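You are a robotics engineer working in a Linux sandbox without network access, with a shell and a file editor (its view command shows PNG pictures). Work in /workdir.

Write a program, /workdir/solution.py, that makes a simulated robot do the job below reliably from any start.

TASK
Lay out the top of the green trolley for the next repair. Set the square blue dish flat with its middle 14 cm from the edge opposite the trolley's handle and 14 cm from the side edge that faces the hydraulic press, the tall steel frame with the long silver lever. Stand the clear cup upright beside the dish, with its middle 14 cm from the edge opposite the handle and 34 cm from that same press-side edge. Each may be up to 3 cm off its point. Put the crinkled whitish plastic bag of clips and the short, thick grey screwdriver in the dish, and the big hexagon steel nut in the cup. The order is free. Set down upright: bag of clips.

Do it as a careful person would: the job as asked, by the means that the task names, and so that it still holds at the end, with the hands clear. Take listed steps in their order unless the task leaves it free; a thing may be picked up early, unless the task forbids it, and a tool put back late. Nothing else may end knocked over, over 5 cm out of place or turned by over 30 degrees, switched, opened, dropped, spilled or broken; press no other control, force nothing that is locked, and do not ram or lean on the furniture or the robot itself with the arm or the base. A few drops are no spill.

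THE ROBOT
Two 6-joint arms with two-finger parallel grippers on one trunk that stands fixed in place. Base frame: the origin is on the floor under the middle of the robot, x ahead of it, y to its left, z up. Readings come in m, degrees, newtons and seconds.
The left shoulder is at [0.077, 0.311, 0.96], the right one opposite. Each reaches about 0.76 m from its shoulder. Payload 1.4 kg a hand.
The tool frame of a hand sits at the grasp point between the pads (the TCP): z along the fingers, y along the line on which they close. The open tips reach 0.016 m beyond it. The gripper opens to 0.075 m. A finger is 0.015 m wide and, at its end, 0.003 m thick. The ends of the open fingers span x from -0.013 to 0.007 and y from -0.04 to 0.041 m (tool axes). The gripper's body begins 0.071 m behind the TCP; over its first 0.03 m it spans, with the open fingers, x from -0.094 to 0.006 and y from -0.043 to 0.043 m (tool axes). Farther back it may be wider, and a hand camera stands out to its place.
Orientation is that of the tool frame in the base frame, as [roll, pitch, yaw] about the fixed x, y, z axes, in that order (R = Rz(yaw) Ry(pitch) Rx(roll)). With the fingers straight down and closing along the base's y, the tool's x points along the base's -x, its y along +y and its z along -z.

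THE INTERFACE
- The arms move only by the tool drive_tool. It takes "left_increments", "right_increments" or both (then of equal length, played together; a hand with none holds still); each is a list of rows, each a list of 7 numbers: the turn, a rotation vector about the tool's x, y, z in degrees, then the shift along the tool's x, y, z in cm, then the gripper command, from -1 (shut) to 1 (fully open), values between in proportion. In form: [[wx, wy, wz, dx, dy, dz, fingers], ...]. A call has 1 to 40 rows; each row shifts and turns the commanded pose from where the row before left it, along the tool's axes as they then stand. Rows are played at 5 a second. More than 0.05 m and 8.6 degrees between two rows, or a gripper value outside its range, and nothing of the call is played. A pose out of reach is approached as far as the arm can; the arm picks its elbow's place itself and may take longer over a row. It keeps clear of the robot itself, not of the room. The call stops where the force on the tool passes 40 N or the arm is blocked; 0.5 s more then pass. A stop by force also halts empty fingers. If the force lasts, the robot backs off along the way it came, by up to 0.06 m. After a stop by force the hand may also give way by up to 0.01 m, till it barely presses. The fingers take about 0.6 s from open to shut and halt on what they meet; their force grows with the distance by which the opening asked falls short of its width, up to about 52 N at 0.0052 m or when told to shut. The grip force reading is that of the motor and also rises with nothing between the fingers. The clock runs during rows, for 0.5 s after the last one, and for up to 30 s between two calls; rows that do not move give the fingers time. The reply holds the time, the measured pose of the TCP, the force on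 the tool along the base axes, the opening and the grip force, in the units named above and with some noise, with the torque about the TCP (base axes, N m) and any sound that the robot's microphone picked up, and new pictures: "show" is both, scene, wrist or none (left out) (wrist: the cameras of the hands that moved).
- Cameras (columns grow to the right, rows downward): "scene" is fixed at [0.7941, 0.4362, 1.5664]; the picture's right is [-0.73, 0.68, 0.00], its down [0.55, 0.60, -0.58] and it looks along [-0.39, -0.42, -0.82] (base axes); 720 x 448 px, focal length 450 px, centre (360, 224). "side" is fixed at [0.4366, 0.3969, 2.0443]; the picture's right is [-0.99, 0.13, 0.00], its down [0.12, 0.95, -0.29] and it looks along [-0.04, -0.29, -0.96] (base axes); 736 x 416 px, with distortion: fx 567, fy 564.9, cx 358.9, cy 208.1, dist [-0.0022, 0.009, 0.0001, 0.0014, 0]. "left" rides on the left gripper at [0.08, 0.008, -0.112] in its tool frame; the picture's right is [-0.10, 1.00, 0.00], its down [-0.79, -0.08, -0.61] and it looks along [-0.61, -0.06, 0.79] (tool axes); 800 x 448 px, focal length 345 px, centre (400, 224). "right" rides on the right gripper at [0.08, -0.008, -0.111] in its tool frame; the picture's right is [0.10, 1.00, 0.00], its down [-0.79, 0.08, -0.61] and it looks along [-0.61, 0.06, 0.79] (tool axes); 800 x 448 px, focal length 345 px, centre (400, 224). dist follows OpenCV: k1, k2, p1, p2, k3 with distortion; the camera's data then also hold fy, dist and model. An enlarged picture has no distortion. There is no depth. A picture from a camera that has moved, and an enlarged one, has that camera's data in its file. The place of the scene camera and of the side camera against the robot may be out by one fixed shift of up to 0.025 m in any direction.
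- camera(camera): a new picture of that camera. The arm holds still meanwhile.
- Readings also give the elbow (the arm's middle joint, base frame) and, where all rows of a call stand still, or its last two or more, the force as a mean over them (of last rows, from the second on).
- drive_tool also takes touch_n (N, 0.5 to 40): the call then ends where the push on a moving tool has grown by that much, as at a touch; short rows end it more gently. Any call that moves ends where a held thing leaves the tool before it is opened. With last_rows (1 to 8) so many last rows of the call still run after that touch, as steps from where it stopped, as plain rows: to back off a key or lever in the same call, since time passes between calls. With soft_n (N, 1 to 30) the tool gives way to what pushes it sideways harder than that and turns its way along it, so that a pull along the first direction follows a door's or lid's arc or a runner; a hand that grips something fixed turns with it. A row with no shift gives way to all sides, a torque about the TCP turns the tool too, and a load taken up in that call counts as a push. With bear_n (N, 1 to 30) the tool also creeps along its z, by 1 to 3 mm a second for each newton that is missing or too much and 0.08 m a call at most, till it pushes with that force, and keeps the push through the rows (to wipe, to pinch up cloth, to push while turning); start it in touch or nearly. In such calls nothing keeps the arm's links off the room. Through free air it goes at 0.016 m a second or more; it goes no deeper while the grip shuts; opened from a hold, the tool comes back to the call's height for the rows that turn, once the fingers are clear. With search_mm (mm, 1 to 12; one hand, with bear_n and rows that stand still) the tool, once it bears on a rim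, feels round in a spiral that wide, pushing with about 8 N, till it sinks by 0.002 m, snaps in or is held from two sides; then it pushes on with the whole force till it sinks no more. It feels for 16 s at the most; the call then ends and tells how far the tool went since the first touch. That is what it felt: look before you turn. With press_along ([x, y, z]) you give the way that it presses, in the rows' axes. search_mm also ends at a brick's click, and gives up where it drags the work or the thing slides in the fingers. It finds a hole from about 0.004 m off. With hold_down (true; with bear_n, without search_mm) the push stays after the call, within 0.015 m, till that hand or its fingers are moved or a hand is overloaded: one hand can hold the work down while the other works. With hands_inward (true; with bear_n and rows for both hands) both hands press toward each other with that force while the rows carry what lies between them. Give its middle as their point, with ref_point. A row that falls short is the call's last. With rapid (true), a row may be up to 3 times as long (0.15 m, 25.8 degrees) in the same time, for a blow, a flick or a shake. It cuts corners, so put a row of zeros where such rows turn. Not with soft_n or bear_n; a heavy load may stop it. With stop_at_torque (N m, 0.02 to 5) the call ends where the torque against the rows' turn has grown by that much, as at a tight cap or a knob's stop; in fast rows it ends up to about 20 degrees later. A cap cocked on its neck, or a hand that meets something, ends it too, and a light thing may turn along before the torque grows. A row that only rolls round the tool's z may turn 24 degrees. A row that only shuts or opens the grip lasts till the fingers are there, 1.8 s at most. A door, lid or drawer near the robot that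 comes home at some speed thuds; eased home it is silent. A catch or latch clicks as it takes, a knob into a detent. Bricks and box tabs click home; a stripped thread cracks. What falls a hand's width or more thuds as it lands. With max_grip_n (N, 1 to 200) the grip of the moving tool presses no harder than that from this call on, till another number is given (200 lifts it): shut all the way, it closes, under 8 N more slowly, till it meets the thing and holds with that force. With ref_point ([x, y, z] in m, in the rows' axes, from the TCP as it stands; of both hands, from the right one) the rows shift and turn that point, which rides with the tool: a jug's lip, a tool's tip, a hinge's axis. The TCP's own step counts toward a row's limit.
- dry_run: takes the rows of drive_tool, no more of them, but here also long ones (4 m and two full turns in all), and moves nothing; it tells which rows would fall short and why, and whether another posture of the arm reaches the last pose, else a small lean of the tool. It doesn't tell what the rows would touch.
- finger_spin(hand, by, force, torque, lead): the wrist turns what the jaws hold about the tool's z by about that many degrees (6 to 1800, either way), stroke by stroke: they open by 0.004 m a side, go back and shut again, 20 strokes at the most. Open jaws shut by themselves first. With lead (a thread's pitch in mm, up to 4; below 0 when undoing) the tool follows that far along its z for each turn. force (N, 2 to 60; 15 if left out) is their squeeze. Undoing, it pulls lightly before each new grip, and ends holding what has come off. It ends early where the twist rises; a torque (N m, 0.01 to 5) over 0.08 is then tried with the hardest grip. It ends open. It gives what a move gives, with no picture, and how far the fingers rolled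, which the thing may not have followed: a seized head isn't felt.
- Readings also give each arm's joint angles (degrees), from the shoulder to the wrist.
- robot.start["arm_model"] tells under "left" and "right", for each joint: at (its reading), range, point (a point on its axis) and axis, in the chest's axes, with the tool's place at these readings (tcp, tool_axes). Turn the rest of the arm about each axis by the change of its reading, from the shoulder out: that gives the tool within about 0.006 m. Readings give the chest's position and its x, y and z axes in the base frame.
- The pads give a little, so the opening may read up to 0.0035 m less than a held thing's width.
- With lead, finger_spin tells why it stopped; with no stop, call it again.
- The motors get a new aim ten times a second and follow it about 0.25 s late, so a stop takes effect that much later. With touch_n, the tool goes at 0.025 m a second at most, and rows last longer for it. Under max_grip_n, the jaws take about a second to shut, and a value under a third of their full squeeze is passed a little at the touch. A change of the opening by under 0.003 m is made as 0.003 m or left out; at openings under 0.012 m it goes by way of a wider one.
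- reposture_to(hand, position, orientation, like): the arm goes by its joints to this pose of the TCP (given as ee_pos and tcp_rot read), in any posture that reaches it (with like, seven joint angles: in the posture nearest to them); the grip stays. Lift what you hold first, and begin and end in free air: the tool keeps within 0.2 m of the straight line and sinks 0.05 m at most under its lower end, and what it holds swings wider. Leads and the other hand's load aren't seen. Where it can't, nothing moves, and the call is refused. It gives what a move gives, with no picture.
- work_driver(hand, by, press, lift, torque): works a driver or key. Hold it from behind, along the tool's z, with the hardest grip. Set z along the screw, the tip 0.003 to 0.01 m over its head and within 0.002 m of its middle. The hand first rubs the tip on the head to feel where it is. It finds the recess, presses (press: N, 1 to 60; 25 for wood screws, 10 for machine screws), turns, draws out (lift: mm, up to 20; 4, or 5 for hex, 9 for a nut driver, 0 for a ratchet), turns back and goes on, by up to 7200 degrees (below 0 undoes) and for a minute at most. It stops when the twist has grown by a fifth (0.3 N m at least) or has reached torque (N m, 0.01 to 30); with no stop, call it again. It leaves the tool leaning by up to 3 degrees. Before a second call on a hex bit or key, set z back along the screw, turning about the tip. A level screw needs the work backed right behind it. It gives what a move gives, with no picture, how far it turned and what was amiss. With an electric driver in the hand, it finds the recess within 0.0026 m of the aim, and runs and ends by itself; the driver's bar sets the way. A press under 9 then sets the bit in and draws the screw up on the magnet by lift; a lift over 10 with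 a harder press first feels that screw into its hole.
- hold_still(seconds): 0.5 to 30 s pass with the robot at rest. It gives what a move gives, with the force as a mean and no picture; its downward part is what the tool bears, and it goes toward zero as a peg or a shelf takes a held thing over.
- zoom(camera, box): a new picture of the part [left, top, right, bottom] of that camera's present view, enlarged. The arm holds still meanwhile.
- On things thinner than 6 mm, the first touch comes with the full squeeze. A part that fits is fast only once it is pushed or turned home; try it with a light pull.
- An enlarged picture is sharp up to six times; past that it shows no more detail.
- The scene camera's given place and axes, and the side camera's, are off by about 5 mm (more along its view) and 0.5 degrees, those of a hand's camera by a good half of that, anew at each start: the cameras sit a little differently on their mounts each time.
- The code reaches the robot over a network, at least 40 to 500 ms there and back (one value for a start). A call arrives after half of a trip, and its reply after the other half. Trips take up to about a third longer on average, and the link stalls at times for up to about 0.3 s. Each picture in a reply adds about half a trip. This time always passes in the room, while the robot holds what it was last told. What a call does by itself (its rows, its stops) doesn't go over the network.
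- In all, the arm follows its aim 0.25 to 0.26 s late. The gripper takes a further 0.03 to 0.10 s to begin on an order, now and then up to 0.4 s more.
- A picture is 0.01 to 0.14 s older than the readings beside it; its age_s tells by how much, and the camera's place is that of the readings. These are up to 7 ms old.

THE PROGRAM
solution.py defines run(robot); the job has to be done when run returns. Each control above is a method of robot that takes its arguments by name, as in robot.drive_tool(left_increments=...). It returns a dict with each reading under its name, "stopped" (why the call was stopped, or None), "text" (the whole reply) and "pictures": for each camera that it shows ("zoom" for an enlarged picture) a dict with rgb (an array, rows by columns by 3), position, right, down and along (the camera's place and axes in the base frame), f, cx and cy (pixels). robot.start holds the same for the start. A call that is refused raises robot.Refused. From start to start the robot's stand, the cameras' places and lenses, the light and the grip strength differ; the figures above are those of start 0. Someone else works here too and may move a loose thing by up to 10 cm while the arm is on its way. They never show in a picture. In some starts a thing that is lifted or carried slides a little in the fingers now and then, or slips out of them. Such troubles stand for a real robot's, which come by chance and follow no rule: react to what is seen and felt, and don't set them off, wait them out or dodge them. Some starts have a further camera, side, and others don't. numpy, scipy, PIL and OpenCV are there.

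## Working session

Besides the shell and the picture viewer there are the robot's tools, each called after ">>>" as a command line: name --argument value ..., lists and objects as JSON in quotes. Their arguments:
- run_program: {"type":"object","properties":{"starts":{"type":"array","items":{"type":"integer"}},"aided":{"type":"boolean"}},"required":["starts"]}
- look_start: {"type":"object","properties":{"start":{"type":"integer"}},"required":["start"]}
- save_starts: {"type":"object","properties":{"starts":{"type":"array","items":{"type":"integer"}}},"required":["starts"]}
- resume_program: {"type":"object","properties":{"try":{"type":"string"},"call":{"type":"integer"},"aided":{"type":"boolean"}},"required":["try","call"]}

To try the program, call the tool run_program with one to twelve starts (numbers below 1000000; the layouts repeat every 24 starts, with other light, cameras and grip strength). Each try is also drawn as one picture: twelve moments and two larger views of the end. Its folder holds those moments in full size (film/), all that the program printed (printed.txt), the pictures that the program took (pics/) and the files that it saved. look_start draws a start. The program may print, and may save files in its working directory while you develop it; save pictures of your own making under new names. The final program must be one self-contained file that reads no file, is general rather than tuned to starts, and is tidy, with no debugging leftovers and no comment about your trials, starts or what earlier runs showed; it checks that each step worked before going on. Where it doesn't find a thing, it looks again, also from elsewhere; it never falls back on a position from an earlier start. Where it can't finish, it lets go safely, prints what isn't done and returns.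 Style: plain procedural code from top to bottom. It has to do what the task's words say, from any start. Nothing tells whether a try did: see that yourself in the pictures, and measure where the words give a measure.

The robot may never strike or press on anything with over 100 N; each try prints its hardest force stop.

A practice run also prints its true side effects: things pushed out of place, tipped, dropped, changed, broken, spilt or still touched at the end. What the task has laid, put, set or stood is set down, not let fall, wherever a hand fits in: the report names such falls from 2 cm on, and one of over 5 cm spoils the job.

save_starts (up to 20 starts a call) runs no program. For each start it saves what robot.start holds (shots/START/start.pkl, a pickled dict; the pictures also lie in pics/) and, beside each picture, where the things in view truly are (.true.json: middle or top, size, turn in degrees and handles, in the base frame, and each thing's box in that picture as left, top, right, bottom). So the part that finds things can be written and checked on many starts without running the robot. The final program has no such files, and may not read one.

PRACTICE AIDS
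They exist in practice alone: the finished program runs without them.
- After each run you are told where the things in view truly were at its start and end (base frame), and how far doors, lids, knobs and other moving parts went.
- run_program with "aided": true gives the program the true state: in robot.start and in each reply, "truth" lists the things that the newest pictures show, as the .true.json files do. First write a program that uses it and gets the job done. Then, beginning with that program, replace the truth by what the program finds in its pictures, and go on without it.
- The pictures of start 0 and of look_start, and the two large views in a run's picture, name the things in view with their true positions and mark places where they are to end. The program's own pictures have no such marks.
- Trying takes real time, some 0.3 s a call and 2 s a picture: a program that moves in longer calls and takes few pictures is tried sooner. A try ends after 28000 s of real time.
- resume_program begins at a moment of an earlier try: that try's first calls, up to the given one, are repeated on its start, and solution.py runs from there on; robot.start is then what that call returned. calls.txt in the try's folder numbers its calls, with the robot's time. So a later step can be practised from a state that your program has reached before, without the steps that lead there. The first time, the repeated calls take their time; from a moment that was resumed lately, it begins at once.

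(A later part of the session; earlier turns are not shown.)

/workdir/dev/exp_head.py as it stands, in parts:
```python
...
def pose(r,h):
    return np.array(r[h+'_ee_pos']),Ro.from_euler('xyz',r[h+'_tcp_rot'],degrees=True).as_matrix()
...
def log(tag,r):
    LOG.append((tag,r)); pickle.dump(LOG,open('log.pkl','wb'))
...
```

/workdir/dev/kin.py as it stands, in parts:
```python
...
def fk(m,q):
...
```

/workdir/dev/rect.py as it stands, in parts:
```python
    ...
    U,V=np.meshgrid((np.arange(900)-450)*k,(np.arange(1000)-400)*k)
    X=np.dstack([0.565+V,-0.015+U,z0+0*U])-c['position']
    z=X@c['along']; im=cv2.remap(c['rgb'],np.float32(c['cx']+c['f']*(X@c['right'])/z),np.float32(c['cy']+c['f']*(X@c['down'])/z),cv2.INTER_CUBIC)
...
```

View /workdir/dev/t.png

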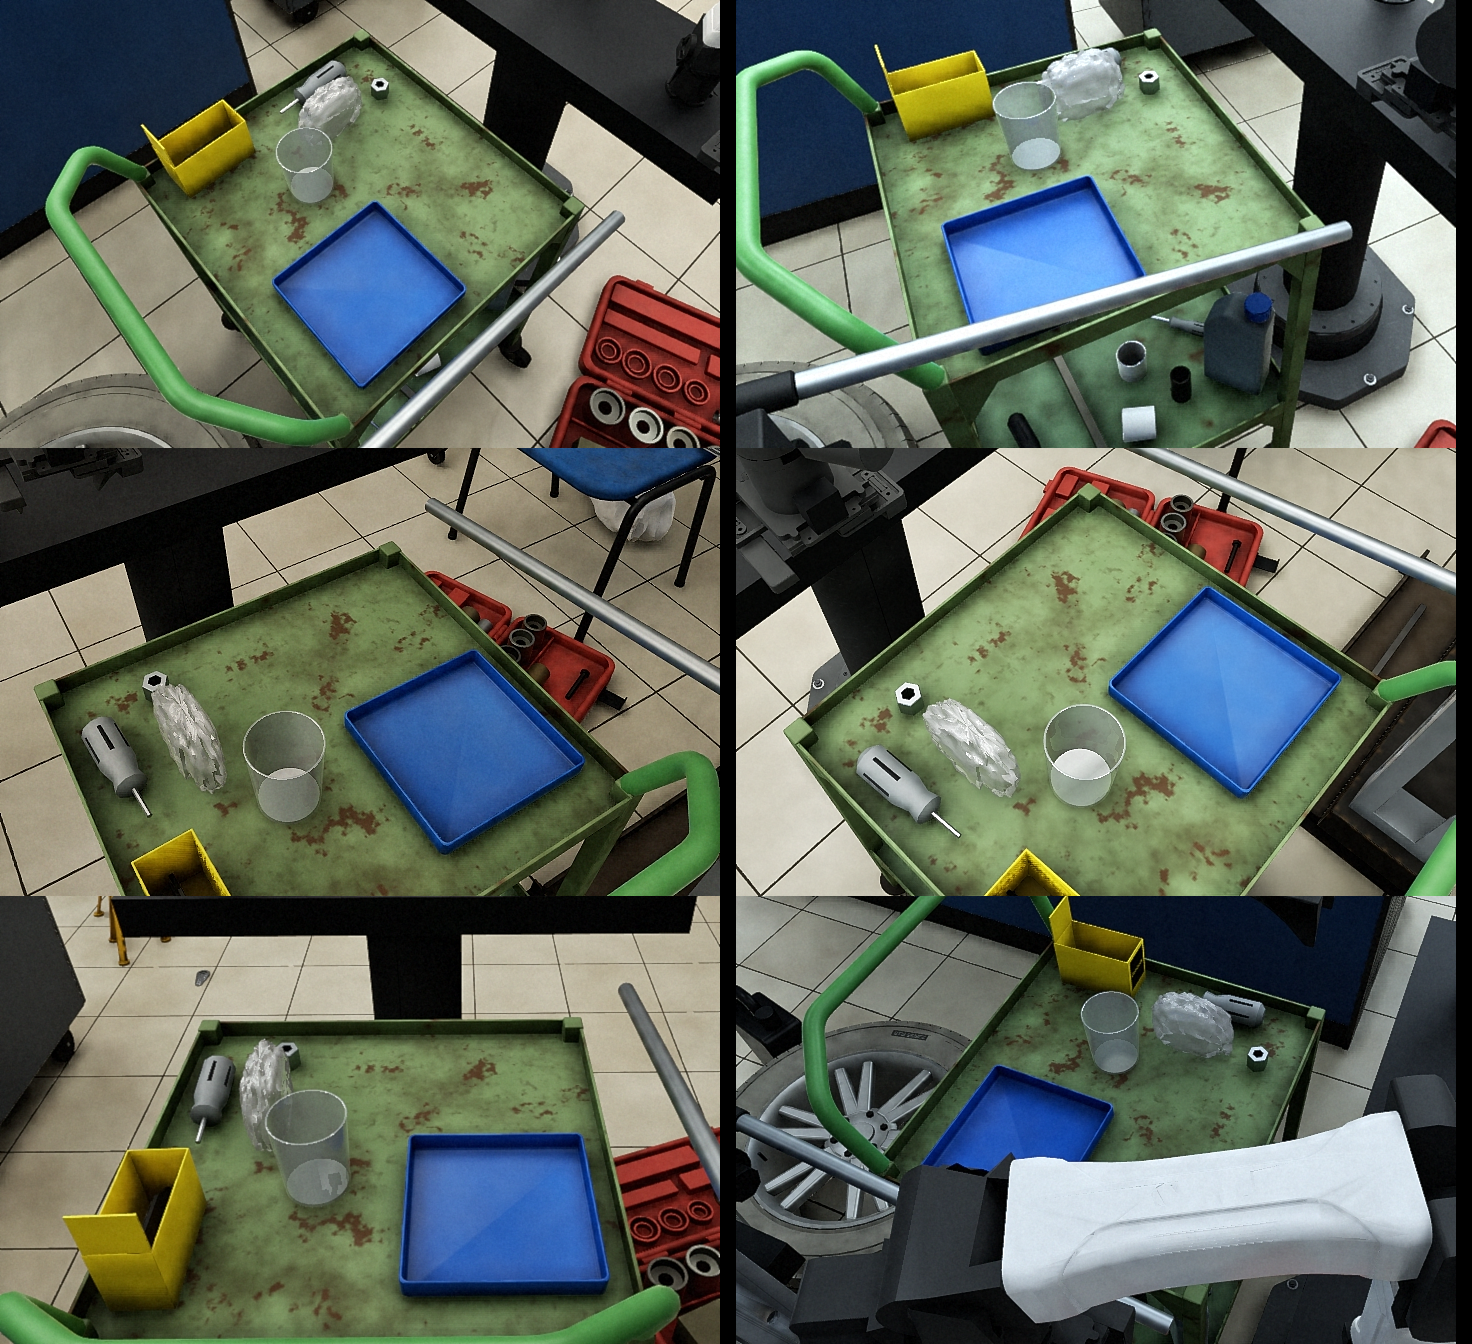

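```bash
cd /workdir; cat > src/a_head.py <<'E'
import itertools

import cv2
import numpy as np
from scipy.optimize import least_squares
from scipy.spatial.transform import Rotation

# The trolley frame has its origin in the middle of the top's floor, x toward the handle and z up.
TOP_HALF = np.array([0.243, 0.261])     # to the middle of the rim
TOP_HEIGHT = 0.725
RIM_HEIGHT = 0.03
MAP_STEP = 0.0015
UP = np.array([0.0, 0.0, 1.0])


# ---------------------------------------------------------------- geometry

def turn(degrees):
    """Rotation matrix (or stack of them) of a rotation vector given in degrees."""
    return Rotation.from_rotvec(degrees, degrees=True).as_matrix()


def turn_of(matrix):
    return Rotation.from_matrix(matrix).as_rotvec(degrees=True)


def yawed(degrees):
    return turn(np.multiply.outer(degrees, UP))


def grid(*axes):
    return np.stack(np.meshgrid(*axes, indexing="ij"), -1).reshape(-1, len(axes)).astype(float)


def climb(score, guess, spread, rounds=10, count=120):
    """Cross-entropy search for the best parameters near a guess; score takes a stack of them."""
    random = np.random.default_rng(0)
    best, spread = np.array(guess, float), np.array(spread, float)
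    middle = best
    for _ in range(rounds):
        trials = np.vstack([best, middle, middle + spread * random.standard_normal((count, len(best)))])
        values = score(trials)
        elite = trials[np.argsort(-values)[:count // 8]]
        best, middle = elite[0], elite.mean(0)
        spread = 0.35 * spread + 0.65 * elite.std(0)
    return best, values.max()


E
cat > src/b_views.py <<'E'
# ---------------------------------------------------------------- pictures

def make_view(picture):
    """A picture with its camera, its log colour ratios and its plain colour classes."""
    rgb = cv2.GaussianBlur(picture["rgb"].astype(np.float32), (0, 0), 0.7)
    red, green, blue = np.moveaxis(np.log(rgb + 6), -1, 0)
    axes = np.array([picture["right"], picture["down"], picture["along"]], float).T
    view = {"rgb": rgb, "p": np.array(picture["position"], float), "R": turn(turn_of(axes)),
            "f": picture["f"], "c": np.array([picture["cx"], picture["cy"]]) - 0.5,
            "light": green, "g_r": green - red, "g_b": green - blue}
    paint = (view["g_b"] > 0.22) & (view["g_r"] > 0) & (view["g_r"] < 0.28) & (green > np.log(70))
    view["paint"] = [np.median(view[key][paint]) if paint.sum() > 300 else usual
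                     for key, usual in (("g_r", 0.12), ("g_b", 0.39), ("light", 5.0))]
    view["green"] = paint
    return view


def project(view, points):
    """Pixel places of points; those behind the camera land far outside the picture."""
    local = (points - view["p"]) @ view["R"]
    depth = local[..., 2:]
    return np.where(depth > 0.01, view["c"] + view["f"] * local[..., :2] / np.maximum(depth, 0.01), -1e4)


def sample(image, pixels, outside=0.0):
    """Bilinear values of an image at pixel places of any shape."""
    flat = np.clip(pixels, -1e4, 1e4).reshape(-1, 2).astype(np.float32)
    padded = np.resize(flat, (-(-len(flat) // 1024), 1024, 2))
    values = cv2.remap(image.astype(np.float32, copy=False), padded, None, cv2.INTER_LINEAR,
                       borderValue=outside)
    return values.reshape(-1)[:len(flat)].reshape(pixels.shape[:-1])


def moved_view(view, change):
    """The view with its camera shifted (m) and turned (degrees) by six numbers."""
    return {**view, "p": view["p"] + change[:3], "R": turn(change[3:]) @ view["R"]}


def in_frame(view, origin, yaw):
    """The view with its camera told in a level frame of this origin and heading."""
    return {**view, "p": (view["p"] - origin) @ yawed(yaw), "R": yawed(yaw).T @ view["R"]}


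# ---------------------------------------------------------------- the trolley

def rim_points(offset, height):
    """Points along the four sides of the top, this far outside the rim's middle."""
    along = np.linspace(-0.85, 0.85, 40)[:, None]
    sides = [axis * (TOP_HALF + offset) * sign + axis[::-1] * TOP_HALF * along
             for axis in np.eye(2) for sign in (-1, 1)]
    return np.dstack([sides, np.full((4, 40), height)])


def find_trolley(view):
    """Rough origin and heading of the green top in the base frame, from one picture."""
    step = 0.006
    xs, ys = np.arange(-0.2, 1.3, step), np.arange(-0.75, 0.75, step)
    pixels = project(view, grid(xs, ys, [TOP_HEIGHT + RIM_HEIGHT])).reshape(len(xs), len(ys), 2)
    blue = (view["g_b"] < -0.2) & (view["g_r"] > 0.25) & (view["light"] > np.log(75))
    top = sample(view["green"] + 0.6 * blue - 0.4, pixels)
    handle = sample((view["g_r"] > view["paint"][0] + 0.17) & (view["g_b"] > view["paint"][1])
                    & (view["light"] > np.log(80)), project(view, grid(xs, ys, [TOP_HEIGHT + 0.16])))
    handle = handle.reshape(top.shape)
    cells = grid(np.arange(-70, 71), np.arange(-70, 71)) * step
    found = []
    for yaw in np.arange(-90, 90, 3):
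        beyond = (np.abs(cells @ yawed(yaw)[:2, :2]) - TOP_HALF).max(1).reshape(141, 141)
        fit = cv2.filter2D(top, -1, np.float32(beyond < 0) - np.float32((beyond >= 0) & (beyond < 0.04)),
                           borderType=cv2.BORDER_CONSTANT)
        i, j = np.unravel_index(fit.argmax(), fit.shape)
        found.append((fit.max(), xs[i], ys[j], yaw))
    _, x, y, yaw = max(found)
    sides = []
    for quarter in (0, 90, 180, 270):
        local = (grid(xs, ys) - [x, y]) @ yawed(yaw + quarter)[:2, :2]
        beside = (local[:, 0] > 0.27) & (local[:, 0] < 0.45) & (np.abs(local[:, 1]) < 0.2)
        sides.append(handle.ravel()[beside].sum())
    return np.array([x, y, TOP_HEIGHT]), (yaw + 90 * np.argmax(sides) + 180) % 360 - 180, max(sides)


def fit_rim(view):
    """The view with its camera set so that the rim lies on its bright line, and how well it does."""
    greenness = view["rgb"] @ np.float32([-0.5, 1, -0.5])
    greenness = np.clip(greenness / np.median(greenness[view["green"]]), 0, 1.5)
    middle = rim_points(0, RIM_HEIGHT)
    outward = project(view, rim_points(0.002, RIM_HEIGHT)) - project(view, middle)
    outward /= np.linalg.norm(outward, axis=-1, keepdims=True) + 1e-9
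    pixel = np.linalg.norm(view["p"]) / view["f"]
    toward = view["p"] / np.linalg.norm(view["p"])

    def seen(trial):
        """Shift x, y, shift along the view and a turn about the trolley's middle."""
        shift = trial[:, None, :3] * [1, 1, 0] + trial[:, None, 2:3] * toward
        return (middle.reshape(-1, 3) @ turn(trial[:, 3:]).transpose(0, 2, 1) + shift)

    def contrast(trial, image, reach):
        pixels = project(view, seen(trial)).reshape(-1, 4, 40, 2)
        on, out, inner = (sample(image, pixels + k * reach * outward, np.nan) for k in (0, 1, -1))
        ridge = np.clip(on - out, -0.3, 0.4) + np.clip(on - inner, -0.3, 0.3)
        return np.nan_to_num(ridge).mean((1, 2)) - 0.004 * (trial[:, 3:5] ** 2).sum(1)

    soft = cv2.GaussianBlur(greenness, (0, 0), 0.002 / pixel)
    shifts = np.arange(-0.036, 0.037, 0.004)
    trials = grid(shifts, shifts, np.arange(-0.04, 0.041, 0.02), [0], [0], np.arange(-3, 3.1, 1))
    values = contrast(trials, soft, 0.007 / pixel)
    fits = [climb(lambda t: contrast(t, greenness, 0.004 / pixel), start,
                  [0.002, 0.002, 0.01, 0.3, 0.3, 0.5], 16) for start in trials[np.argsort(-values)[:6]]]
    best, quality = max(fits, key=lambda fit: fit[1])
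    back = turn(best[3:])
    shift = best[:3] * [1, 1, 0] + best[2] * toward
    return {**view, "p": (view["p"] - shift) @ back, "R": back.T @ view["R"]}, quality


# ---------------------------------------------------------------- the map of the top's floor

def map_points():
    xs, ys = (np.arange(-half, half, MAP_STEP) for half in TOP_HALF)
    return grid(xs, ys, [0]).reshape(len(xs), len(ys), 3)


def floor_pattern(view):
    """The rust and stains on the floor, laid out on the map, and the weight of each cell."""
    points = map_points()
    pixels = project(view, points)
    g_r, g_b, light = view["paint"]
    floor = ((view["g_b"] > 0.62 * g_b) & (view["g_b"] < 2.1 * g_b) & (view["g_r"] < g_r + 0.17)
             & (view["light"] > light - 1.2))
    floor = cv2.erode(cv2.morphologyEx(np.uint8(floor), cv2.MORPH_CLOSE, np.ones((3, 3))), np.ones((5, 5)))
    at_rim = points + (view["p"] - points) * RIM_HEIGHT / max(view["p"][2], 0.04)
    clear = (np.maximum(np.abs(at_rim), np.abs(points))[..., :2] < TOP_HALF - 0.012).all(-1)
    ray = np.linalg.norm(points - view["p"], axis=-1)
    blur = ray * ray / view["p"][2] / view["f"]
    valid = np.float32((sample(floor, pixels) > 0.99) & clear & (blur < 0.008))
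    stains = view["g_r"] + 0.5 * view["light"]
    sharp, soft = (sample(cv2.GaussianBlur(stains, (0, 0), s), pixels) for s in (0.5, 1.8))
    flat = np.where(blur < 0.0007, soft, sharp) * valid
    near, wide = (cv2.GaussianBlur(flat, (0, 0), s) / (cv2.GaussianBlur(valid, (0, 0), s) + 1e-4)
                  for s in (0.8, 6))
    return np.float32(np.tanh((near - wide) / 0.12) * valid), np.float32(valid / (blur + 0.001) ** 2)


def extend_map(floor_map, view):
    """Adds to the map what this view shows of the floor where the map is still blank."""
    pattern, weight = floor_pattern(view)
    fresh = (weight > 0) & ~floor_map["known"]
    floor_map["pattern"][fresh] = pattern[fresh]
    floor_map["known"] |= fresh


def match_floor(floor_map, view, reach):
    """Places on the map of patches of the view's floor, with the pixels where they are seen."""
    pattern, weight = floor_pattern(view)
    points, half, cells = map_points(), 14, int(reach / MAP_STEP)
    known = np.pad(floor_map["pattern"], cells + half)
    known = known + np.float32(np.random.default_rng(0).normal(0, 0.01, known.shape))
    pattern, usable = np.pad(pattern, half), np.pad(weight > 0, half)
    share = cv2.blur(np.float32(weight > 0), (2 * half + 1,) * 2, borderType=cv2.BORDER_CONSTANT)
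    stride = 7 if (share > 0.6).sum() < 15000 else 12
    places, pixels = [], []
    for i, j in np.argwhere(share[::stride, ::stride] > 0.6) * stride:
        patch = pattern[i:i + 2 * half + 1, j:j + 2 * half + 1]
        area = known[i:i + 2 * (half + cells) + 1, j:j + 2 * (half + cells) + 1]
        likeness = cv2.matchTemplate(area, patch, cv2.TM_CCOEFF_NORMED)
        a, b = np.unravel_index(likeness.argmax(), likeness.shape)
        if likeness[a, b] < 0.55 or min(a, b) == 0 or max(a, b) == 2 * cells:
            continue
        fine = [(v[2] - v[0]) / (4 * v[1] - 2 * v[0] - 2 * v[2] + 1e-9)
                for v in (likeness[a - 1:a + 2, b], likeness[a, b - 1:b + 2])]
        places.append(points[i, j] + MAP_STEP * np.array([a + fine[0] - cells, b + fine[1] - cells, 0]))
        pixels.append(project(view, points[i, j]))
    return np.reshape(places, (-1, 3)), np.reshape(pixels, (-1, 2))


def floor_misfit(view, places, pixels):
    """How far the rays of these pixels meet the floor from where the map has them."""
    rays = np.c_[(pixels - view["c"]) / view["f"], np.ones(len(pixels))] @ view["R"].T
    hits = view["p"] + rays * (view["p"][2] / np.maximum(-rays[:, 2:], 1e-3))
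    return (hits - places)[:, :2]


def register(floor_map, view, shift_doubt, turn_doubt):
    """The view with its camera placed by the floor's pattern, or None where that isn't seen."""
    doubt = np.repeat([shift_doubt, turn_doubt], 3)
    change = np.zeros(6)
    wide = min(0.09, 2.5 * shift_doubt + 2.5 * np.radians(turn_doubt) * np.linalg.norm(view["p"]))
    for reach in (wide, 0.012, 0.006):
        places, pixels = match_floor(floor_map, moved_view(view, change), reach)
        if len(places) < 8:
            return None
        if reach == wide:
            start = floor_misfit(view, places, pixels) + places[:, :2]
            _, agree = cv2.estimateAffine2D(start, places[:, :2].copy(), ransacReprojThreshold=0.006)
            if agree is None or agree.sum() < 6:
                return None
            places, pixels = places[agree.ravel() > 0], pixels[agree.ravel() > 0]
        blur = 0.0005 + 0.0005 * ((places - view["p"]) ** 2).sum(1, keepdims=True) / view["p"][2] * 345 / view["f"]

        def misfit(trial):
            return np.r_[(floor_misfit(moved_view(view, trial), places, pixels) / blur).ravel(), trial / doubt]

        change = least_squares(misfit, change, x_scale=doubt, loss="soft_l1", f_scale=1.5).x
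    good = np.linalg.norm(misfit(change)[:-6].reshape(-1, 2), axis=1) < 2
    if good.sum() < 10 or good.mean() < 0.6:
        return None
    return {**moved_view(view, change), "matches": int(good.sum()), "share": good.mean()}


E
cat > dev/t_rim.py <<'E'
import pickle,time,sys,glob
exec(open('src/a_head.py').read()+open('src/b_views.py').read())
np.set_printoptions(precision=2,suppress=True,linewidth=220)
def draw(v):
    im=np.zeros((448,736,3),np.uint8); r=v['rgb'].astype(np.uint8); im[:r.shape[0],:r.shape[1]]=r[:,:736]
    for u in project(v,rim_points(0,RIM_HEIGHT)).reshape(-1,2)[::2]: cv2.circle(im,(int(u[0]*16),int(u[1]*16)),16,(255,0,255),-1,cv2.LINE_AA,4)
    return im
if __name__=='__main__':
  ims=[]
  for f in sorted(glob.glob('runs/005*/log.pkl')):
    L=pickle.load(open(f,'rb')); s=L[0][1]
    c0=np.array([t for t in s['truth'] if t['name']=='tool trolley top tray'][0]['top'])
    V=[]
    for k,cam in ((1,'scene'),(2,'side')):
        t=time.time(); o,yaw,hs=find_trolley(make_view(s['pictures'][cam])); t1=time.time()
        v0=make_view(L[k][1]['pictures']['zoom'])
        v,q=fit_rim(in_frame(v0,o,yaw)); V.append(v)
        print(f[5:16],cam,'coarse',(o-c0)*1000,yaw,int(hs),'q %.2f'%q,'shift',(v0['p']-c0-v['p'])*1000,'turn',turn_of(v['R']@v0['R'].T),'t %.1f %.1f'%(t1-t,time.time()-t1))
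        ims.append(draw(v))
    fm={'pattern':np.zeros(map_points().shape[:2],np.float32),'known':np.zeros(map_points().shape[:2],bool)}
    extend_map(fm,V[1]); t=time.time()
    w=register(fm,V[0],0.01,0.7)
    if w is None: print('fail'); continue
    P=np.array([[0,0,0],[0.2,0.2,0],[-0.2,0.2,0],[-0.2,-0.2,0],[0.2,-0.2,0]])
    print('     texture-rim',(floor_misfit(w,P,project(V[0],P))*1000).ravel(),w['matches'],round(w['share'],2),'%.1f'%(time.time()-t),(V[0]['p'][:2]/V[0]['p'][2]-V[1]['p'][:2]/V[1]['p'][2]))
  cv2.imwrite('dev/t.png',cv2.resize(np.vstack([np.hstack(ims[i:i+4]) for i in range(0,16,4)]),None,fx=0.66,fy=0.66,interpolation=cv2.INTER_AREA)[...,::-1])
E
python3 dev/t_rim.py
```

```text
005_start0/ scene coarse [-1. 13.  0.] 0 299 q 0.47 shift [-5.33  0.5  -2.55] turn [ 0.74  0.3  -0.09] t 0.4 0.5
005_start0/ side coarse [-7. 13.  0.] 0 306 q 0.49 shift [  9.81  12.69 -15.2 ] turn [ 0.84 -0.7   0.22] t 0.3 0.3
     texture-rim [2.76 1.22 2.5  0.75 3.52 1.24 3.4  2.06 2.4  0.79] 325 0.96 0.3 [0.4  0.21]
005_start1/ scene coarse [  9. -15.   0.] 0 172 q 0.52 shift [-11.18  -9.46   2.25] turn [ 0.18  0.99 -0.37] t 0.3 0.3
005_start1/ side coarse [3. 9. 0.] 0 300 q 0.52 shift [ 12.75  -1.67 -14.63] turn [ 0.9  -0.53  0.36] t 0.3 0.4
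     texture-rim [ 4.26 -3.52  3.82 -3.96  4.75 -3.24  5.85 -1.93  3.58 -3.61] 312 0.93 0.3 [ 0.62 -0.31]
005_start11 scene coarse [-13.  -3.   0.] 0 52 q 0.43 shift [-23.87  -3.71   0.43] turn [-0.82  0.97 -0.25] t 0.3 0.3
005_start11 side coarse [-7.  3.  0.] 0 311 q 0.37 shift [ -2.3   10.39 -16.11] turn [ 0.64 -0.32  0.04] t 0.3 0.3
     texture-rim [ 1.47 -6.51  0.9  -4.87  1.92 -7.38  3.39 -6.79  1.32 -5.95] 319 0.97 0.3 [ 0.24 -0.6 ]
005_start14 scene coarse [9. 9. 0.] 0 93 q 0.44 shift [ -8.68 -12.47   9.42] turn [0.06 0.54 0.01] t 0.3 0.5
005_start14 side coarse [-3. -9.  0.] 0 346 q 0.53 shift [11.05  2.37 -7.79] turn [ 0.76 -0.76  0.06] t 0.3 0.3
     texture-rim [ 6.49 -1.81  5.07 -3.04  9.54 -2.4   8.94  0.45  4.2  -1.98] 288 0.96 0.3 [ 1.16 -0.15]
005_start22 scene coarse [11.  3.  0.] 0 388 q 0.33 shift [21.21  1.7  -3.06] turn [ 0.02 -0.33  0.2 ] t 0.3 0.3
005_start22 side coarse [ 5. -9.  0.] 0 295 q 0.40 shift [ -7.    22.58 -19.29] turn [1.54 0.55 0.12] t 0.3 0.4
     texture-rim [-3.09  3.44 -3.55  3.63 -2.48  2.37 -2.98  2.9  -5.04  5.85] 186 0.95 0.2 [-0.49  0.41]
005_start6/ scene coarse [-19.   7.   0.] 0 257 q 0.43 shift [ -5.39 -10.91 -12.72] turn [0.85 0.13 0.13] t 0.3 0.4
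005_start6/ side coarse [ -7. -17.   0.] 0 236 q 0.41 shift [ 11.32 -11.69   1.92] turn [ 0.23 -0.91  0.24] t 0.3 0.3
     texture-rim [4.53 6.29 2.99 5.26 5.98 5.6  6.21 7.47 3.76 6.32] 279 0.92 0.3 [0.58 0.85]
005_start8/ scene coarse [-19.  -9.   0.] 0 105 q 0.44 shift [-30.21 -10.66   0.35] turn [-0.08  0.63  0.38] t 0.3 0.5
005_start8/ side coarse [-19.  15.   0.] 0 301 q 0.41 shift [-13.86   7.17 -10.27] turn [ 1.1  -0.14  0.  ] t 0.3 0.3
     texture-rim [ 4.19 -6.15  2.22 -6.59  4.15 -7.27  6.53 -5.32  3.65 -4.46] 262 0.95 0.3 [ 0.58 -0.66]
005_start9/ scene coarse [ -1. -23.   0.] 0 302 q 0.45 shift [ 13.82 -13.49 -12.89] turn [ 0.58 -0.83  0.03] t 0.3 0.3
005_start9/ side coarse [ 5. 13.  0.] 0 283 q 0.40 shift [-27.72   0.83   1.55] turn [ 0.48  0.88 -0.43] t 0.3 0.4
     texture-rim [-1.71  5.3  -3.5   5.58 -1.16  2.15 -1.34  3.59 -4.13 10.31] 329 0.97 0.3 [-0.33  0.62]
```

```bash
cd /workdir; cat > dev/t_dims.py <<'E'
import pickle,time,sys,glob
exec(open('src/a_head.py').read()+open('src/b_views.py').read())
np.set_printoptions(precision=2,suppress=True,linewidth=220)
D=[]
for f in sorted(glob.glob('runs/005*/log.pkl')):
    L=pickle.load(open(f,'rb')); s=L[0][1]
    c0=np.array([t for t in s['truth'] if t['name']=='tool trolley top tray'][0]['top'])
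    D.append([in_frame(make_view(L[k][1]['pictures']['zoom']),c0,0) for k in (1,2)])
for RIM_HEIGHT,TOP_HALF in eval(sys.argv[1]):
    TOP_HALF=np.array(TOP_HALF); E=[];Q=[];S=[];TT=[]
    for V0 in D:
        V=[]
        for v0 in V0:
            v,q=fit_rim(v0); V.append(v); Q.append(q); S.append((np.linalg.norm(v['p'])/np.linalg.norm(v0['p'])-1)*100); TT.append(turn_of(v['R']@v0['R'].T))
        fm={'pattern':np.zeros(map_points().shape[:2],np.float32),'known':np.zeros(map_points().shape[:2],bool)}
        extend_map(fm,V[1]); w=register(fm,V[0],0.01,0.7)
        P=np.array([[0,0,0],[0.2,0.2,0],[-0.2,0.2,0],[-0.2,-0.2,0],[0.2,-0.2,0]])
        E.append(floor_misfit(w,P,project(V[0],P))*1000)
    print(RIM_HEIGHT,TOP_HALF*1000,'rms %.2f'%np.sqrt(np.mean(np.square(E))),'q %.3f'%np.mean(Q),'scale %.2f sd %.2f'%(np.mean(S),np.std(S)),'turn',np.mean(TT,0),np.std(TT,0))
E
python3 dev/t_dims.py "[(0.022,(0.243,0.261)),(0.025,(0.243,0.261)),(0.025,(0.242,0.262)),(0.023,(0.242,0.262)),(0.023,(0.2405,0.2605)),(0.023,(0.240,0.262))]"
```

```text
0.022 [243. 261.] rms 1.90 q 0.437 scale 0.31 sd 0.56 turn [0.54 0.01 0.03] [0.39 0.58 0.26]
0.025 [243. 261.] rms 1.98 q 0.435 scale 0.45 sd 0.56 turn [ 0.47 -0.01  0.04] [0.47 0.62 0.24]
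0.025 [242. 262.] rms 1.73 q 0.453 scale 0.41 sd 0.42 turn [0.07 0.03 0.04] [0.27 0.32 0.2 ]
0.023 [242. 262.] rms 0.99 q 0.453 scale 0.24 sd 0.43 turn [0.06 0.05 0.05] [0.27 0.31 0.21]
0.023 [240.5 260.5] rms 1.00 q 0.453 scale -0.35 sd 0.42 turn [0.03 0.05 0.04] [0.26 0.29 0.21]
0.023 [240. 262.] rms 1.87 q 0.443 scale -0.29 sd 0.41 turn [-0.35 -0.01  0.06] [0.45 0.45 0.21]
```

```bash
cd /workdir; python3 dev/t_dims.py "[(0.022,(0.2415,0.2615)),(0.021,(0.2415,0.2615)),(0.0225,(0.241,0.261))]"; sed -i 's/^TOP_HALF = .*/TOP_HALF = np.array([0.2415, 0.2615])   # to the middle of the rim/; s/^RIM_HEIGHT = .*/RIM_HEIGHT = 0.022/' src/a_head.py
cat > dev/t_reg.py <<'E'
import pickle,time,sys,glob
exec(open('src/a_head.py').read()+open('src/b_views.py').read())
sys.path.insert(0,'dev')
from exp_head import pose
np.set_printoptions(precision=1,suppress=True,linewidth=220)
OUT=[]
for f in sorted(glob.glob('runs/005*/log.pkl')):
    L=pickle.load(open(f,'rb')); s=L[0][1]
    c0=np.array([t for t in s['truth'] if t['name']=='tool trolley top tray'][0]['top'])
    V=[fit_rim(in_frame(make_view(L[k][1]['pictures']['zoom']),c0,0))[0] for k in (1,2)]
    fm={'pattern':np.zeros(map_points().shape[:2],np.float32),'known':np.zeros(map_points().shape[:2],bool)}
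    extend_map(fm,V[1]); V[0]=register(fm,V[0],0.01,0.7); extend_map(fm,V[0])
    print(f); rec=[]
    for tag,r in [('go right',s),('go left',s)]+L[3:-2]:
        h=tag.split()[1]
        v=in_frame(make_view(r['pictures'][h]),c0,0); t=time.time()
        w=register(fm,v,0.012,4)
        if w is None: print('  ',h,'fail'); continue
        p,R=pose(r,h); p=p-c0
        dR=w['R']@v['R'].T; pt=w['p']+dR@(p-v['p'])
        rec.append((h,r[h+'_joint angles'],p+c0,R,pt+c0,dR@R,w['matches']))
        if len(OUT)<3: print('  ',h,(p*1000).round(),'cam',(w['p']-v['p'])*1000,'tcp',(pt-p)*1000,'turn',turn_of(dR),'tool',turn_of(dR)@R,w['matches'],round(w['share'],2),'%.1f'%(time.time()-t))
    OUT.append((f,s['arm_model'],rec))
pickle.dump(OUT,open('dev/reg.pkl','wb'))
E
python3 dev/t_reg.py
```

```text
0.022 [241.5 261.5] rms 0.94 q 0.453 scale -0.04 sd 0.44 turn [0.05 0.05 0.04] [0.26 0.29 0.21]
0.021 [241.5 261.5] rms 1.20 q 0.453 scale -0.13 sd 0.44 turn [0.05 0.05 0.04] [0.25 0.29 0.21]
0.0225 [241. 261.] rms 0.94 q 0.453 scale -0.20 sd 0.43 turn [0.05 0.05 0.04] [0.26 0.29 0.2 ]
runs/005_start0/log.pkl
   right [-209. -167.  292.] cam [8.4 3.  0.1] tcp [ 5.9 -5.2 -2.1] turn [-5.1  1.2  1.2] tool [ 5.1  1.2 -1.2] 270 0.96 0.3
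   left [-254.  428.  289.] cam [ 0.2  2.  -3.5] tcp [-1.7  1.9 -4.8] turn [ 1.2  0.9 -1.8] tool [-1.2  0.8  1.8] 215 0.97 0.3
   right [-169. -135.  205.] cam [9.1 0.7 0.2] tcp [ 6.7 -7.7 -2.1] turn [-5.1  1.2  1.1] tool [ 5.1  1.3 -1.1] 251 0.93 0.3
   right [-172. -134.   75.] cam [ 9.6 -3.5  0.2] tcp [  7.2 -11.3  -2.8] turn [-5.4  1.4  0.7] tool [ 5.2  1.4 -1.6] 116 0.89 0.2
   right [-110. -198.  121.] cam [7.3 1.4 1.6] tcp [ 3.4 -5.3 -2.6] turn [-4.6  2.3  0.6] tool [ 4.4  2.3 -1.4] 121 0.95 0.2
   right [ -85. -138.  131.] cam [ 7.2 -2.6 -2.2] tcp [ 4.8 -8.2 -6.4] turn [-5.1  1.9  0.4] tool [ 4.5  1.9 -2.4] 87 0.98 0.2
   right [ -1. -98. 153.] cam [ 4.   0.6 -0.2] tcp [ 1.9 -4.3 -8.3] turn [-5.   2.   0.1] tool [ 3.4  3.6 -2.1] 206 0.91 0.3
   right [-99.  50. 154.] cam [ 5.5 -3.5 -0.6] tcp [  5.5 -11.1  -9.9] turn [-6.1  0.1 -0.1] tool [ 3.9  4.3 -1.8] 137 0.91 0.2
   right [-98. 101.  55.] cam [ 7.8 -8.8 -3.4] tcp [  8.  -15.5 -13.4] turn [-6.2  0.  -0.1] tool [ 3.8  4.4 -2.1] 140 0.93 0.2
   right [-103.   50.  150.] cam [ 4.2 -2.4 -2.1] tcp [  3.7 -10.1 -11.6] turn [-6.2  0.2  0.2] tool [ 3.8  4.5 -2. ] 145 0.92 0.2
   right [-248. -249.  259.] cam [8.2 3.3 2.4] tcp [ 4.1 -3.3 -0.7] turn [-4.3  2.   1.4] tool [ 4.3  2.  -1.4] 234 0.95 0.3
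   left [-203.  201.  221.] cam [ 1.3  0.8 -3.9] tcp [ 2.1  2.7 -3.9] turn [ 2.  -0.9 -1.7] tool [-2.3 -0.2  1.7] 225 0.93 0.3
   left [-61. 132. 123.] cam [ 3.6 -2.1 -0.3] tcp [ 3.3  0.9 -3.6] turn [ 2.5 -0.9 -1.1] tool [-1.7  1.7  1.6] 190 0.94 0.3
   left [-30. 130.  63.] cam [ 4.  -7.2  0.5] tcp [ 2.4 -3.3 -3.9] turn [ 2.3 -0.9 -1.6] tool [-0.4  2.3  1.8] 143 0.93 0.2
   left [-199.  130.   48.] cam [ 5.5 -3.7  0.4] tcp [ 4.9  0.1 -3.9] turn [ 2.3 -1.2 -1.4] tool [-0.8  2.3  1.7] 138 0.99 0.2
   left [-251.  248.  257.] cam [ 1.2  1.  -3.4] tcp [ 1.5  2.4 -3.7] turn [ 2.  -0.8 -2.1] tool [-2.1 -0.   2. ] 212 0.93 0.3
runs/005_start1/log.pkl
   right [-268. -139.  295.] cam [ -4.7   9.5 -10.1] tcp [ 4.1  7.5 -3.2] turn [ 0.5 -4.6 -1.9] tool [-0.5 -4.6  1.9] 261 0.95 0.3
   left [-288.  457.  290.] cam [-16.    1.1  -8.9] tcp [-6.  12.3 -1.3] turn [ 3.5 -5.2  3.1] tool [-3.5 -5.2 -3.2] 220 0.99 0.3
   right [-173. -136.  203.] cam [ -4.8   9.1 -10.2] tcp [ 4.   6.6 -3.5] turn [-0.  -4.5 -1.7] tool [ 0.  -4.5  1.7] 239 0.94 0.3
   right [-171. -136.   74.] cam [-1.4  8.1 -6.7] tcp [5.8 5.3 1.2] turn [ 0.6 -4.3 -2.1] tool [-0.2 -4.3  2.2] 145 0.92 0.2
   right [-111. -200.  122.] cam [-1.6  7.9 -6.4] tcp [5.6 3.7 1.5] turn [-0.4 -4.4 -1.9] tool [ 0.8 -4.4  1.8] 115 0.92 0.2
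   right [ -80. -134.  136.] cam [-0.2  9.3 -3.3] tcp [4.8 5.7 5.8] turn [ 0.8 -4.2 -2.1] tool [ 0.1 -4.2  2.3] 235 0.9 0.3
   right [ -2. -97. 154.] cam [-3.2  7.2 -0.7] tcp [1.4 5.6 8.4] turn [ 1.3 -3.9 -1.4] tool [ 0.8 -4.1  1.1] 115 0.88 0.2
   right [-97.  49. 153.] cam [-9.1 16.7 -2.5] tcp [-1.6 15.   5.2] turn [ 1.6 -3.5 -2.4] tool [ 2.2 -3.6  1.6] 90 0.84 0.2
   right [-98. 100.  58.] cam [-6.5 14.6 -1.2] tcp [ 0.3 12.9  7.1] turn [ 2.2 -3.1 -2.4] tool [ 1.8 -3.7  1.7] 118 0.88 0.2
   right [-100.   50.  148.] cam [-9.4 15.2 -4.6] tcp [-1.8 13.9  3.2] turn [ 1.7 -3.6 -2.3] tool [ 2.1 -3.8  1.5] 109 0.84 0.2
   right [-246. -248.  259.] cam [-3.7  6.8 -8.9] tcp [ 5.   2.5 -2.3] turn [-0.9 -4.5 -1.7] tool [ 0.9 -4.5  1.7] 256 0.96 0.3
   left [-204.  202.  222.] cam [-17.8  -7.8  -9.5] tcp [-3.9 -5.2 -0.3] turn [-1.  -6.4  3.3] tool [-1.3 -6.3 -3.3] 241 0.92 0.3
   left [-62. 134. 123.] cam [-16.   -6.2  -3.7] tcp [-2.5 -5.   3.4] turn [-1.3 -5.4  3.4] tool [-4.7 -3.9 -2.3] 201 0.93 0.3
   left [-30. 129.  64.] cam [-9.9 -2.6 -2. ] tcp [ 3.7 -4.4  0. ] turn [-1.1 -5.   3.2] tool [-5.7 -1.1 -1.8] 141 0.95 0.2
   left [-198.  131.   48.] cam [-17.1  -1.6   2. ] tcp [-2.9 -4.7  5.5] turn [-2.  -5.2  3.5] tool [-5.9 -2.1 -2. ] 184 0.94 0.3
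   left [-251.  248.  258.] cam [-17.3  -7.5  -9.8] tcp [-3.2 -4.6 -0.6] turn [-0.5 -6.6  2.9] tool [-1.7 -6.4 -2.9] 230 0.95 0.3
runs/005_start11/log.pkl
   right [-230. -158.  291.] cam [-8.4  7.4 -3.9] tcp [-3.7  7.1 -0.4] turn [ 3.6 -2.1 -5. ] tool [-3.6 -2.1  5. ] 261 0.92 0.3
   left [-237.  457.  290.] cam [ 7.2 -8.   1.3] tcp [ 2.5 -9.3 -1.9] turn [-2.1  2.5  2.2] tool [ 2.1  2.6 -2.2] 241 0.97 0.3
   right [-170. -134.  202.] cam [-7.3  6.3 -2.9] tcp [-2.8  6.1  0.5] turn [ 3.6 -1.9 -4.8] tool [-3.5 -1.9  4.8] 242 0.93 0.3
   right [-172. -134.   73.] cam [-5.7  3.9 -0.5] tcp [-2.4  3.1  3. ] turn [ 4.4 -1.6 -4.5] tool [-3.5 -1.7  5.2] 153 0.91 0.2
   right [-110. -200.  121.] cam [-5.9  4.6 -1.6] tcp [-1.   3.4  3.7] turn [ 3.9 -2.7 -4.3] tool [-3.1 -2.7  4.9] 122 0.9 0.2
   right [ -80. -136.  137.] cam [-5.9  3.5  0.2] tcp [-3.4  2.8  4.7] turn [ 5.2 -1.8 -3.2] tool [-3.4 -1.8  5. ] 251 0.9 0.3
   right [ -3. -99. 152.] cam [-8.6  3.  -2.1] tcp [-5.2  2.7  5.2] turn [ 5.2 -1.3 -2.5] tool [-2.6 -3.   4.4] 119 0.86 0.2
   right [-100.   50.  153.] cam [-12.6   3.2  -2.8] tcp [-8.6  3.5  3. ] turn [ 4.5  0.9 -3.2] tool [-2.1 -2.5  4.6] 117 0.94 0.2
   right [-99.  99.  54.] cam [-11.1   0.8  -2.5] tcp [-7.5  0.7  3.1] turn [ 4.6  1.4 -2.9] tool [-2.2 -2.3  4.6] 140 0.97 0.2
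   right [-102.   50.  152.] cam [-13.3   4.5  -3.7] tcp [-9.3  4.9  1.9] turn [ 4.3  0.9 -3.2] tool [-2.1 -2.4  4.4] 126 0.95 0.2
   right [-248. -248.  260.] cam [-7.3  6.3 -4.7] tcp [-0.7  5.2  0.3] turn [ 3.2 -3.1 -4.9] tool [-3.2 -3.1  4.9] 257 0.93 0.3
   left [-202.  202.  220.] cam [ 5.  -0.1  3. ] tcp [ 0.1  4.8 -1.5] turn [1.1 3.1 2.2] tool [-0.   3.3 -2.3] 207 0.94 0.3
   left [-62. 132. 123.] cam [-0.4  4.9 -0.3] tcp [-2.9  8.6 -5.3] turn [1.1 4.  2.3] tool [ 2.1  3.  -3. ] 209 0.98 0.3
   left [-31. 130.  63.] cam [-2.   6.5 -3. ] tcp [-4.3  7.9 -4.4] turn [1.1 4.1 2.1] tool [ 3.4  1.2 -3.1] 148 0.99 0.2
   left [-200.  130.   47.] cam [ 1.4  9.2 -2.2] tcp [-0.6 11.5 -4.7] turn [1.8 3.8 2.2] tool [ 3.2  1.8 -3.1] 132 0.99 0.2
   left [-251.  248.  256.] cam [ 4.8 -1.2  2.7] tcp [-0.1  2.4 -1.3] turn [0.6 3.  1.9] tool [ 0.5  3.  -1.9] 191 0.91 0.3
runs/005_start14/log.pkl
runs/005_start22/log.pkl
runs/005_start6/log.pkl
runs/005_start8/log.pkl
runs/005_start9/log.pkl
```

```bash
cd /workdir; cat > dev/t_off.py <<'E'
import pickle,sys,numpy as np
sys.path.insert(0,'dev')
from kin import *
from scipy.optimize import least_squares
np.set_printoptions(precision=1,suppress=True,linewidth=220)
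OUT=pickle.load(open('dev/reg.pkl','rb'))
for mode in (0,1):
  ALL=[]
  for f,M,rec in OUT:
    for h in ('right','left'):
        rows=[];b=[]
        for hh,q,p,R,pt,Rt,n in rec:
            if hh!=h: continue
            P,Q,ax,pts=fk(M[h],np.array(q)[J])
            Jm=np.vstack([np.cross(ax,P-pts).T*np.pi/180*1000,ax.T])
            A=np.hstack([Jm,np.vstack([np.eye(3),np.zeros((3,3))]),np.vstack([R,np.zeros((3,3))]),np.vstack([np.zeros((3,3)),R])])
            reach=np.cross(P-pts,[0,0,-1])
            A=np.hstack([A,Jm[:,1:4]*(reach*ax).sum(1)[1:4]*mode])
            rows.append(A); b.append(np.r_[(pt-p)*1000,Ro.from_matrix(Rt@R.T).as_rotvec(degrees=True)])
        w=np.array([1/1.5]*3+[1/0.3]*3); prior=np.r_[[2.5]*6,[3]*3,[3]*3,[1.0]*3,[3]*3]
        def solve(idx):
            A=np.vstack([rows[i]*w[:,None] for i in idx]+[np.diag(1/prior)]); y=np.r_[np.concatenate([b[i]*w for i in idx]),np.zeros(len(prior))]
            return np.linalg.lstsq(A,y,rcond=None)[0]
        x=solve(range(len(b)))
        res=np.array([bb-A@x for A,bb in zip(rows,b)])
        pred=np.array([b[i]-rows[i]@solve(range(i)) for i in range(1,len(b))])
        ALL.append(pred)
        if mode==1: print(f[5:16],h,x,'res',res.std(0),'pred',np.abs(pred).max(0))
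  print(mode,np.vstack(ALL).std(0))
E
python3 dev/t_off.py
```

```text
0 [2.3 3.1 1.6 0.5 0.3 0.2]
005_start0/ right [-0.1 -0.1  0.   3.2  3.4 -0.9  9.7  3.1  0.2 -2.8  6.3 -0.2  0.  -0.  -0.7  2.2 -0.2  2.8] res [1.2 2.1 1.2 0.3 0.1 0.3] pred [3.7 5.9 3.  0.9 0.4 0.7]
005_start0/ left [ 0.7 -0.4  0.3 -0.4  2.5 -1.   0.6 -3.2 -2.   0.1  1.   2.2  0.5 -0.   0.1  0.4  0.5  0.4] res [0.4 0.9 0.7 0.3 0.1 0.2] pred [3.5 3.8 2.7 0.9 0.7 0.3]
005_start1/ right [  0.5  -1.4   0.8  -4.    1.5   2.  -10.3  -0.1  -0.4  -2.    1.1   1.3   0.2  -0.1   0.2   1.3   0.3   0.7] res [1.  1.5 0.9 0.2 0.1 0.3] pred [2.9 7.2 2.6 0.8 0.3 0.9]
005_start1/ left [  0.6  -2.6   1.8  -6.4   1.    3.2 -15.6   1.4   1.6   5.1   1.   -0.5  -0.3   0.   -0.6   3.2  -0.   -0.6] res [1.3 1.6 1.3 0.3 0.1 0.1] pred [12.8 16.7  4.2  1.   0.5  0.3]
005_start11 right [-0.6 -2.2  1.6 -3.1 -2.3  3.7 -6.4 -4.8  0.4 -0.3  1.7 -1.4 -0.3 -0.4  0.4  2.8  0.4  0.6] res [0.9 1.2 1.1 0.2 0.2 0.2] pred [3.9 3.6 3.1 0.7 0.4 0.4]
005_start11 left [-0.4  0.4  0.3  2.7 -0.   1.6 11.7 -0.6 -0.8 -0.8 -1.  -1.   0.3 -0.3 -0.2 -0.1  1.2  1.9] res [1.1 1.2 0.6 0.1 0.1 0.2] pred [ 5.3 11.5  2.5  0.7  0.4  0.4]
005_start14 right [-0.8 -0.5  0.1  2.2  0.  -1.5  7.9  2.3  0.8 -0.7  2.5 -1.1 -0.2  0.3 -0.4  1.5  0.8  2.4] res [0.8 1.5 1.1 0.2 0.1 0.2] pred [2.4 4.7 3.2 0.4 0.4 0.5]
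005_start14 left [ 0.1 -0.4  0.4 -1.   0.7  0.3 -0.6 -0.4 -0.8  1.1 -2.2  0.1  0.3  0.1  0.1  0.4  0.5  0.8] res [0.7 1.1 0.3 0.4 0.2 0.1] pred [2.1 2.5 1.5 1.3 0.3 0.2]
005_start22 right [-0.5 -1.8  1.3 -0.5 -1.5 -0.6  2.  -1.1 -1.9  0.7  1.4  2.5  0.1 -0.  -0.2  2.9 -0.9  0.8] res [0.9 1.1 0.6 0.2 0.2 0.2] pred [2.3 3.5 2.1 0.7 0.4 0.4]
005_start22 left [ 0.8  0.1  0.3  0.4  2.9  2.5  3.5 -3.1 -1.4 -5.8  0.4  2.3  0.3  0.2 -0.4  0.4 -0.   1.3] res [0.6 1.  0.6 0.2 0.1 0.2] pred [5.9 5.4 2.5 0.8 0.6 0.5]
005_start6/ right [-0.9 -0.3  0.3  2.  -0.2  0.   5.5  0.3  0.6 -0.4  1.2 -2.1  0.1  0.  -0.1  1.5  0.1  1. ] res [0.8 1.2 0.6 0.2 0.1 0.2] pred [2.  3.6 2.1 0.4 0.3 0.5]
005_start6/ left [-0.5 -0.2  0.7  0.1 -0.4  2.3  4.7  0.9 -0.2 -1.8 -0.1 -0.6  0.4 -0.2 -0.3  0.   0.6  1. ] res [0.8 1.  0.7 0.4 0.2 0.2] pred [2.4 6.1 4.3 1.2 0.5 0.3]
005_start8/ right [ 0.1 -0.5  0.5  1.5  1.3 -0.6  8.2  1.4 -1.5 -2.7  1.6  2.3 -0.   0.6 -0.2  1.1  0.5  1.6] res [0.7 1.3 0.5 0.2 0.1 0.1] pred [3.2 4.  2.7 0.5 0.4 0.4]
005_start8/ left [-0.2 -1.1  1.2 -1.9 -0.2  3.4 -2.4  1.9  0.3  2.1 -2.9 -1.2  0.3 -0.2 -0.3  1.   0.4  1.1] res [0.7 0.7 0.5 0.4 0.2 0.1] pred [4.2 1.7 1.3 1.2 0.4 0.2]
005_start9/ right [ 0.  -1.6  0.8 -2.2 -0.6 -0.  -3.2  0.5  0.3  1.   3.1 -0.7  0.3 -0.2 -0.3  1.5  2.1  1.5] res [0.7 0.9 0.7 0.2 0.1 0.2] pred [1.8 2.8 1.6 0.6 0.3 0.3]
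005_start9/ left [-0.7 -0.5  1.1 -0.3 -2.1  0.2  3.6  2.5 -0.2  3.6 -1.8 -1.9  0.6 -0.1  0.1  0.5  0.4  1.6] res [0.9 1.  0.6 0.4 0.2 0.2] pred [2.8 5.3 2.6 1.3 0.3 0.3]
1 [2.2 3.1 1.6 0.5 0.2 0.2]
```

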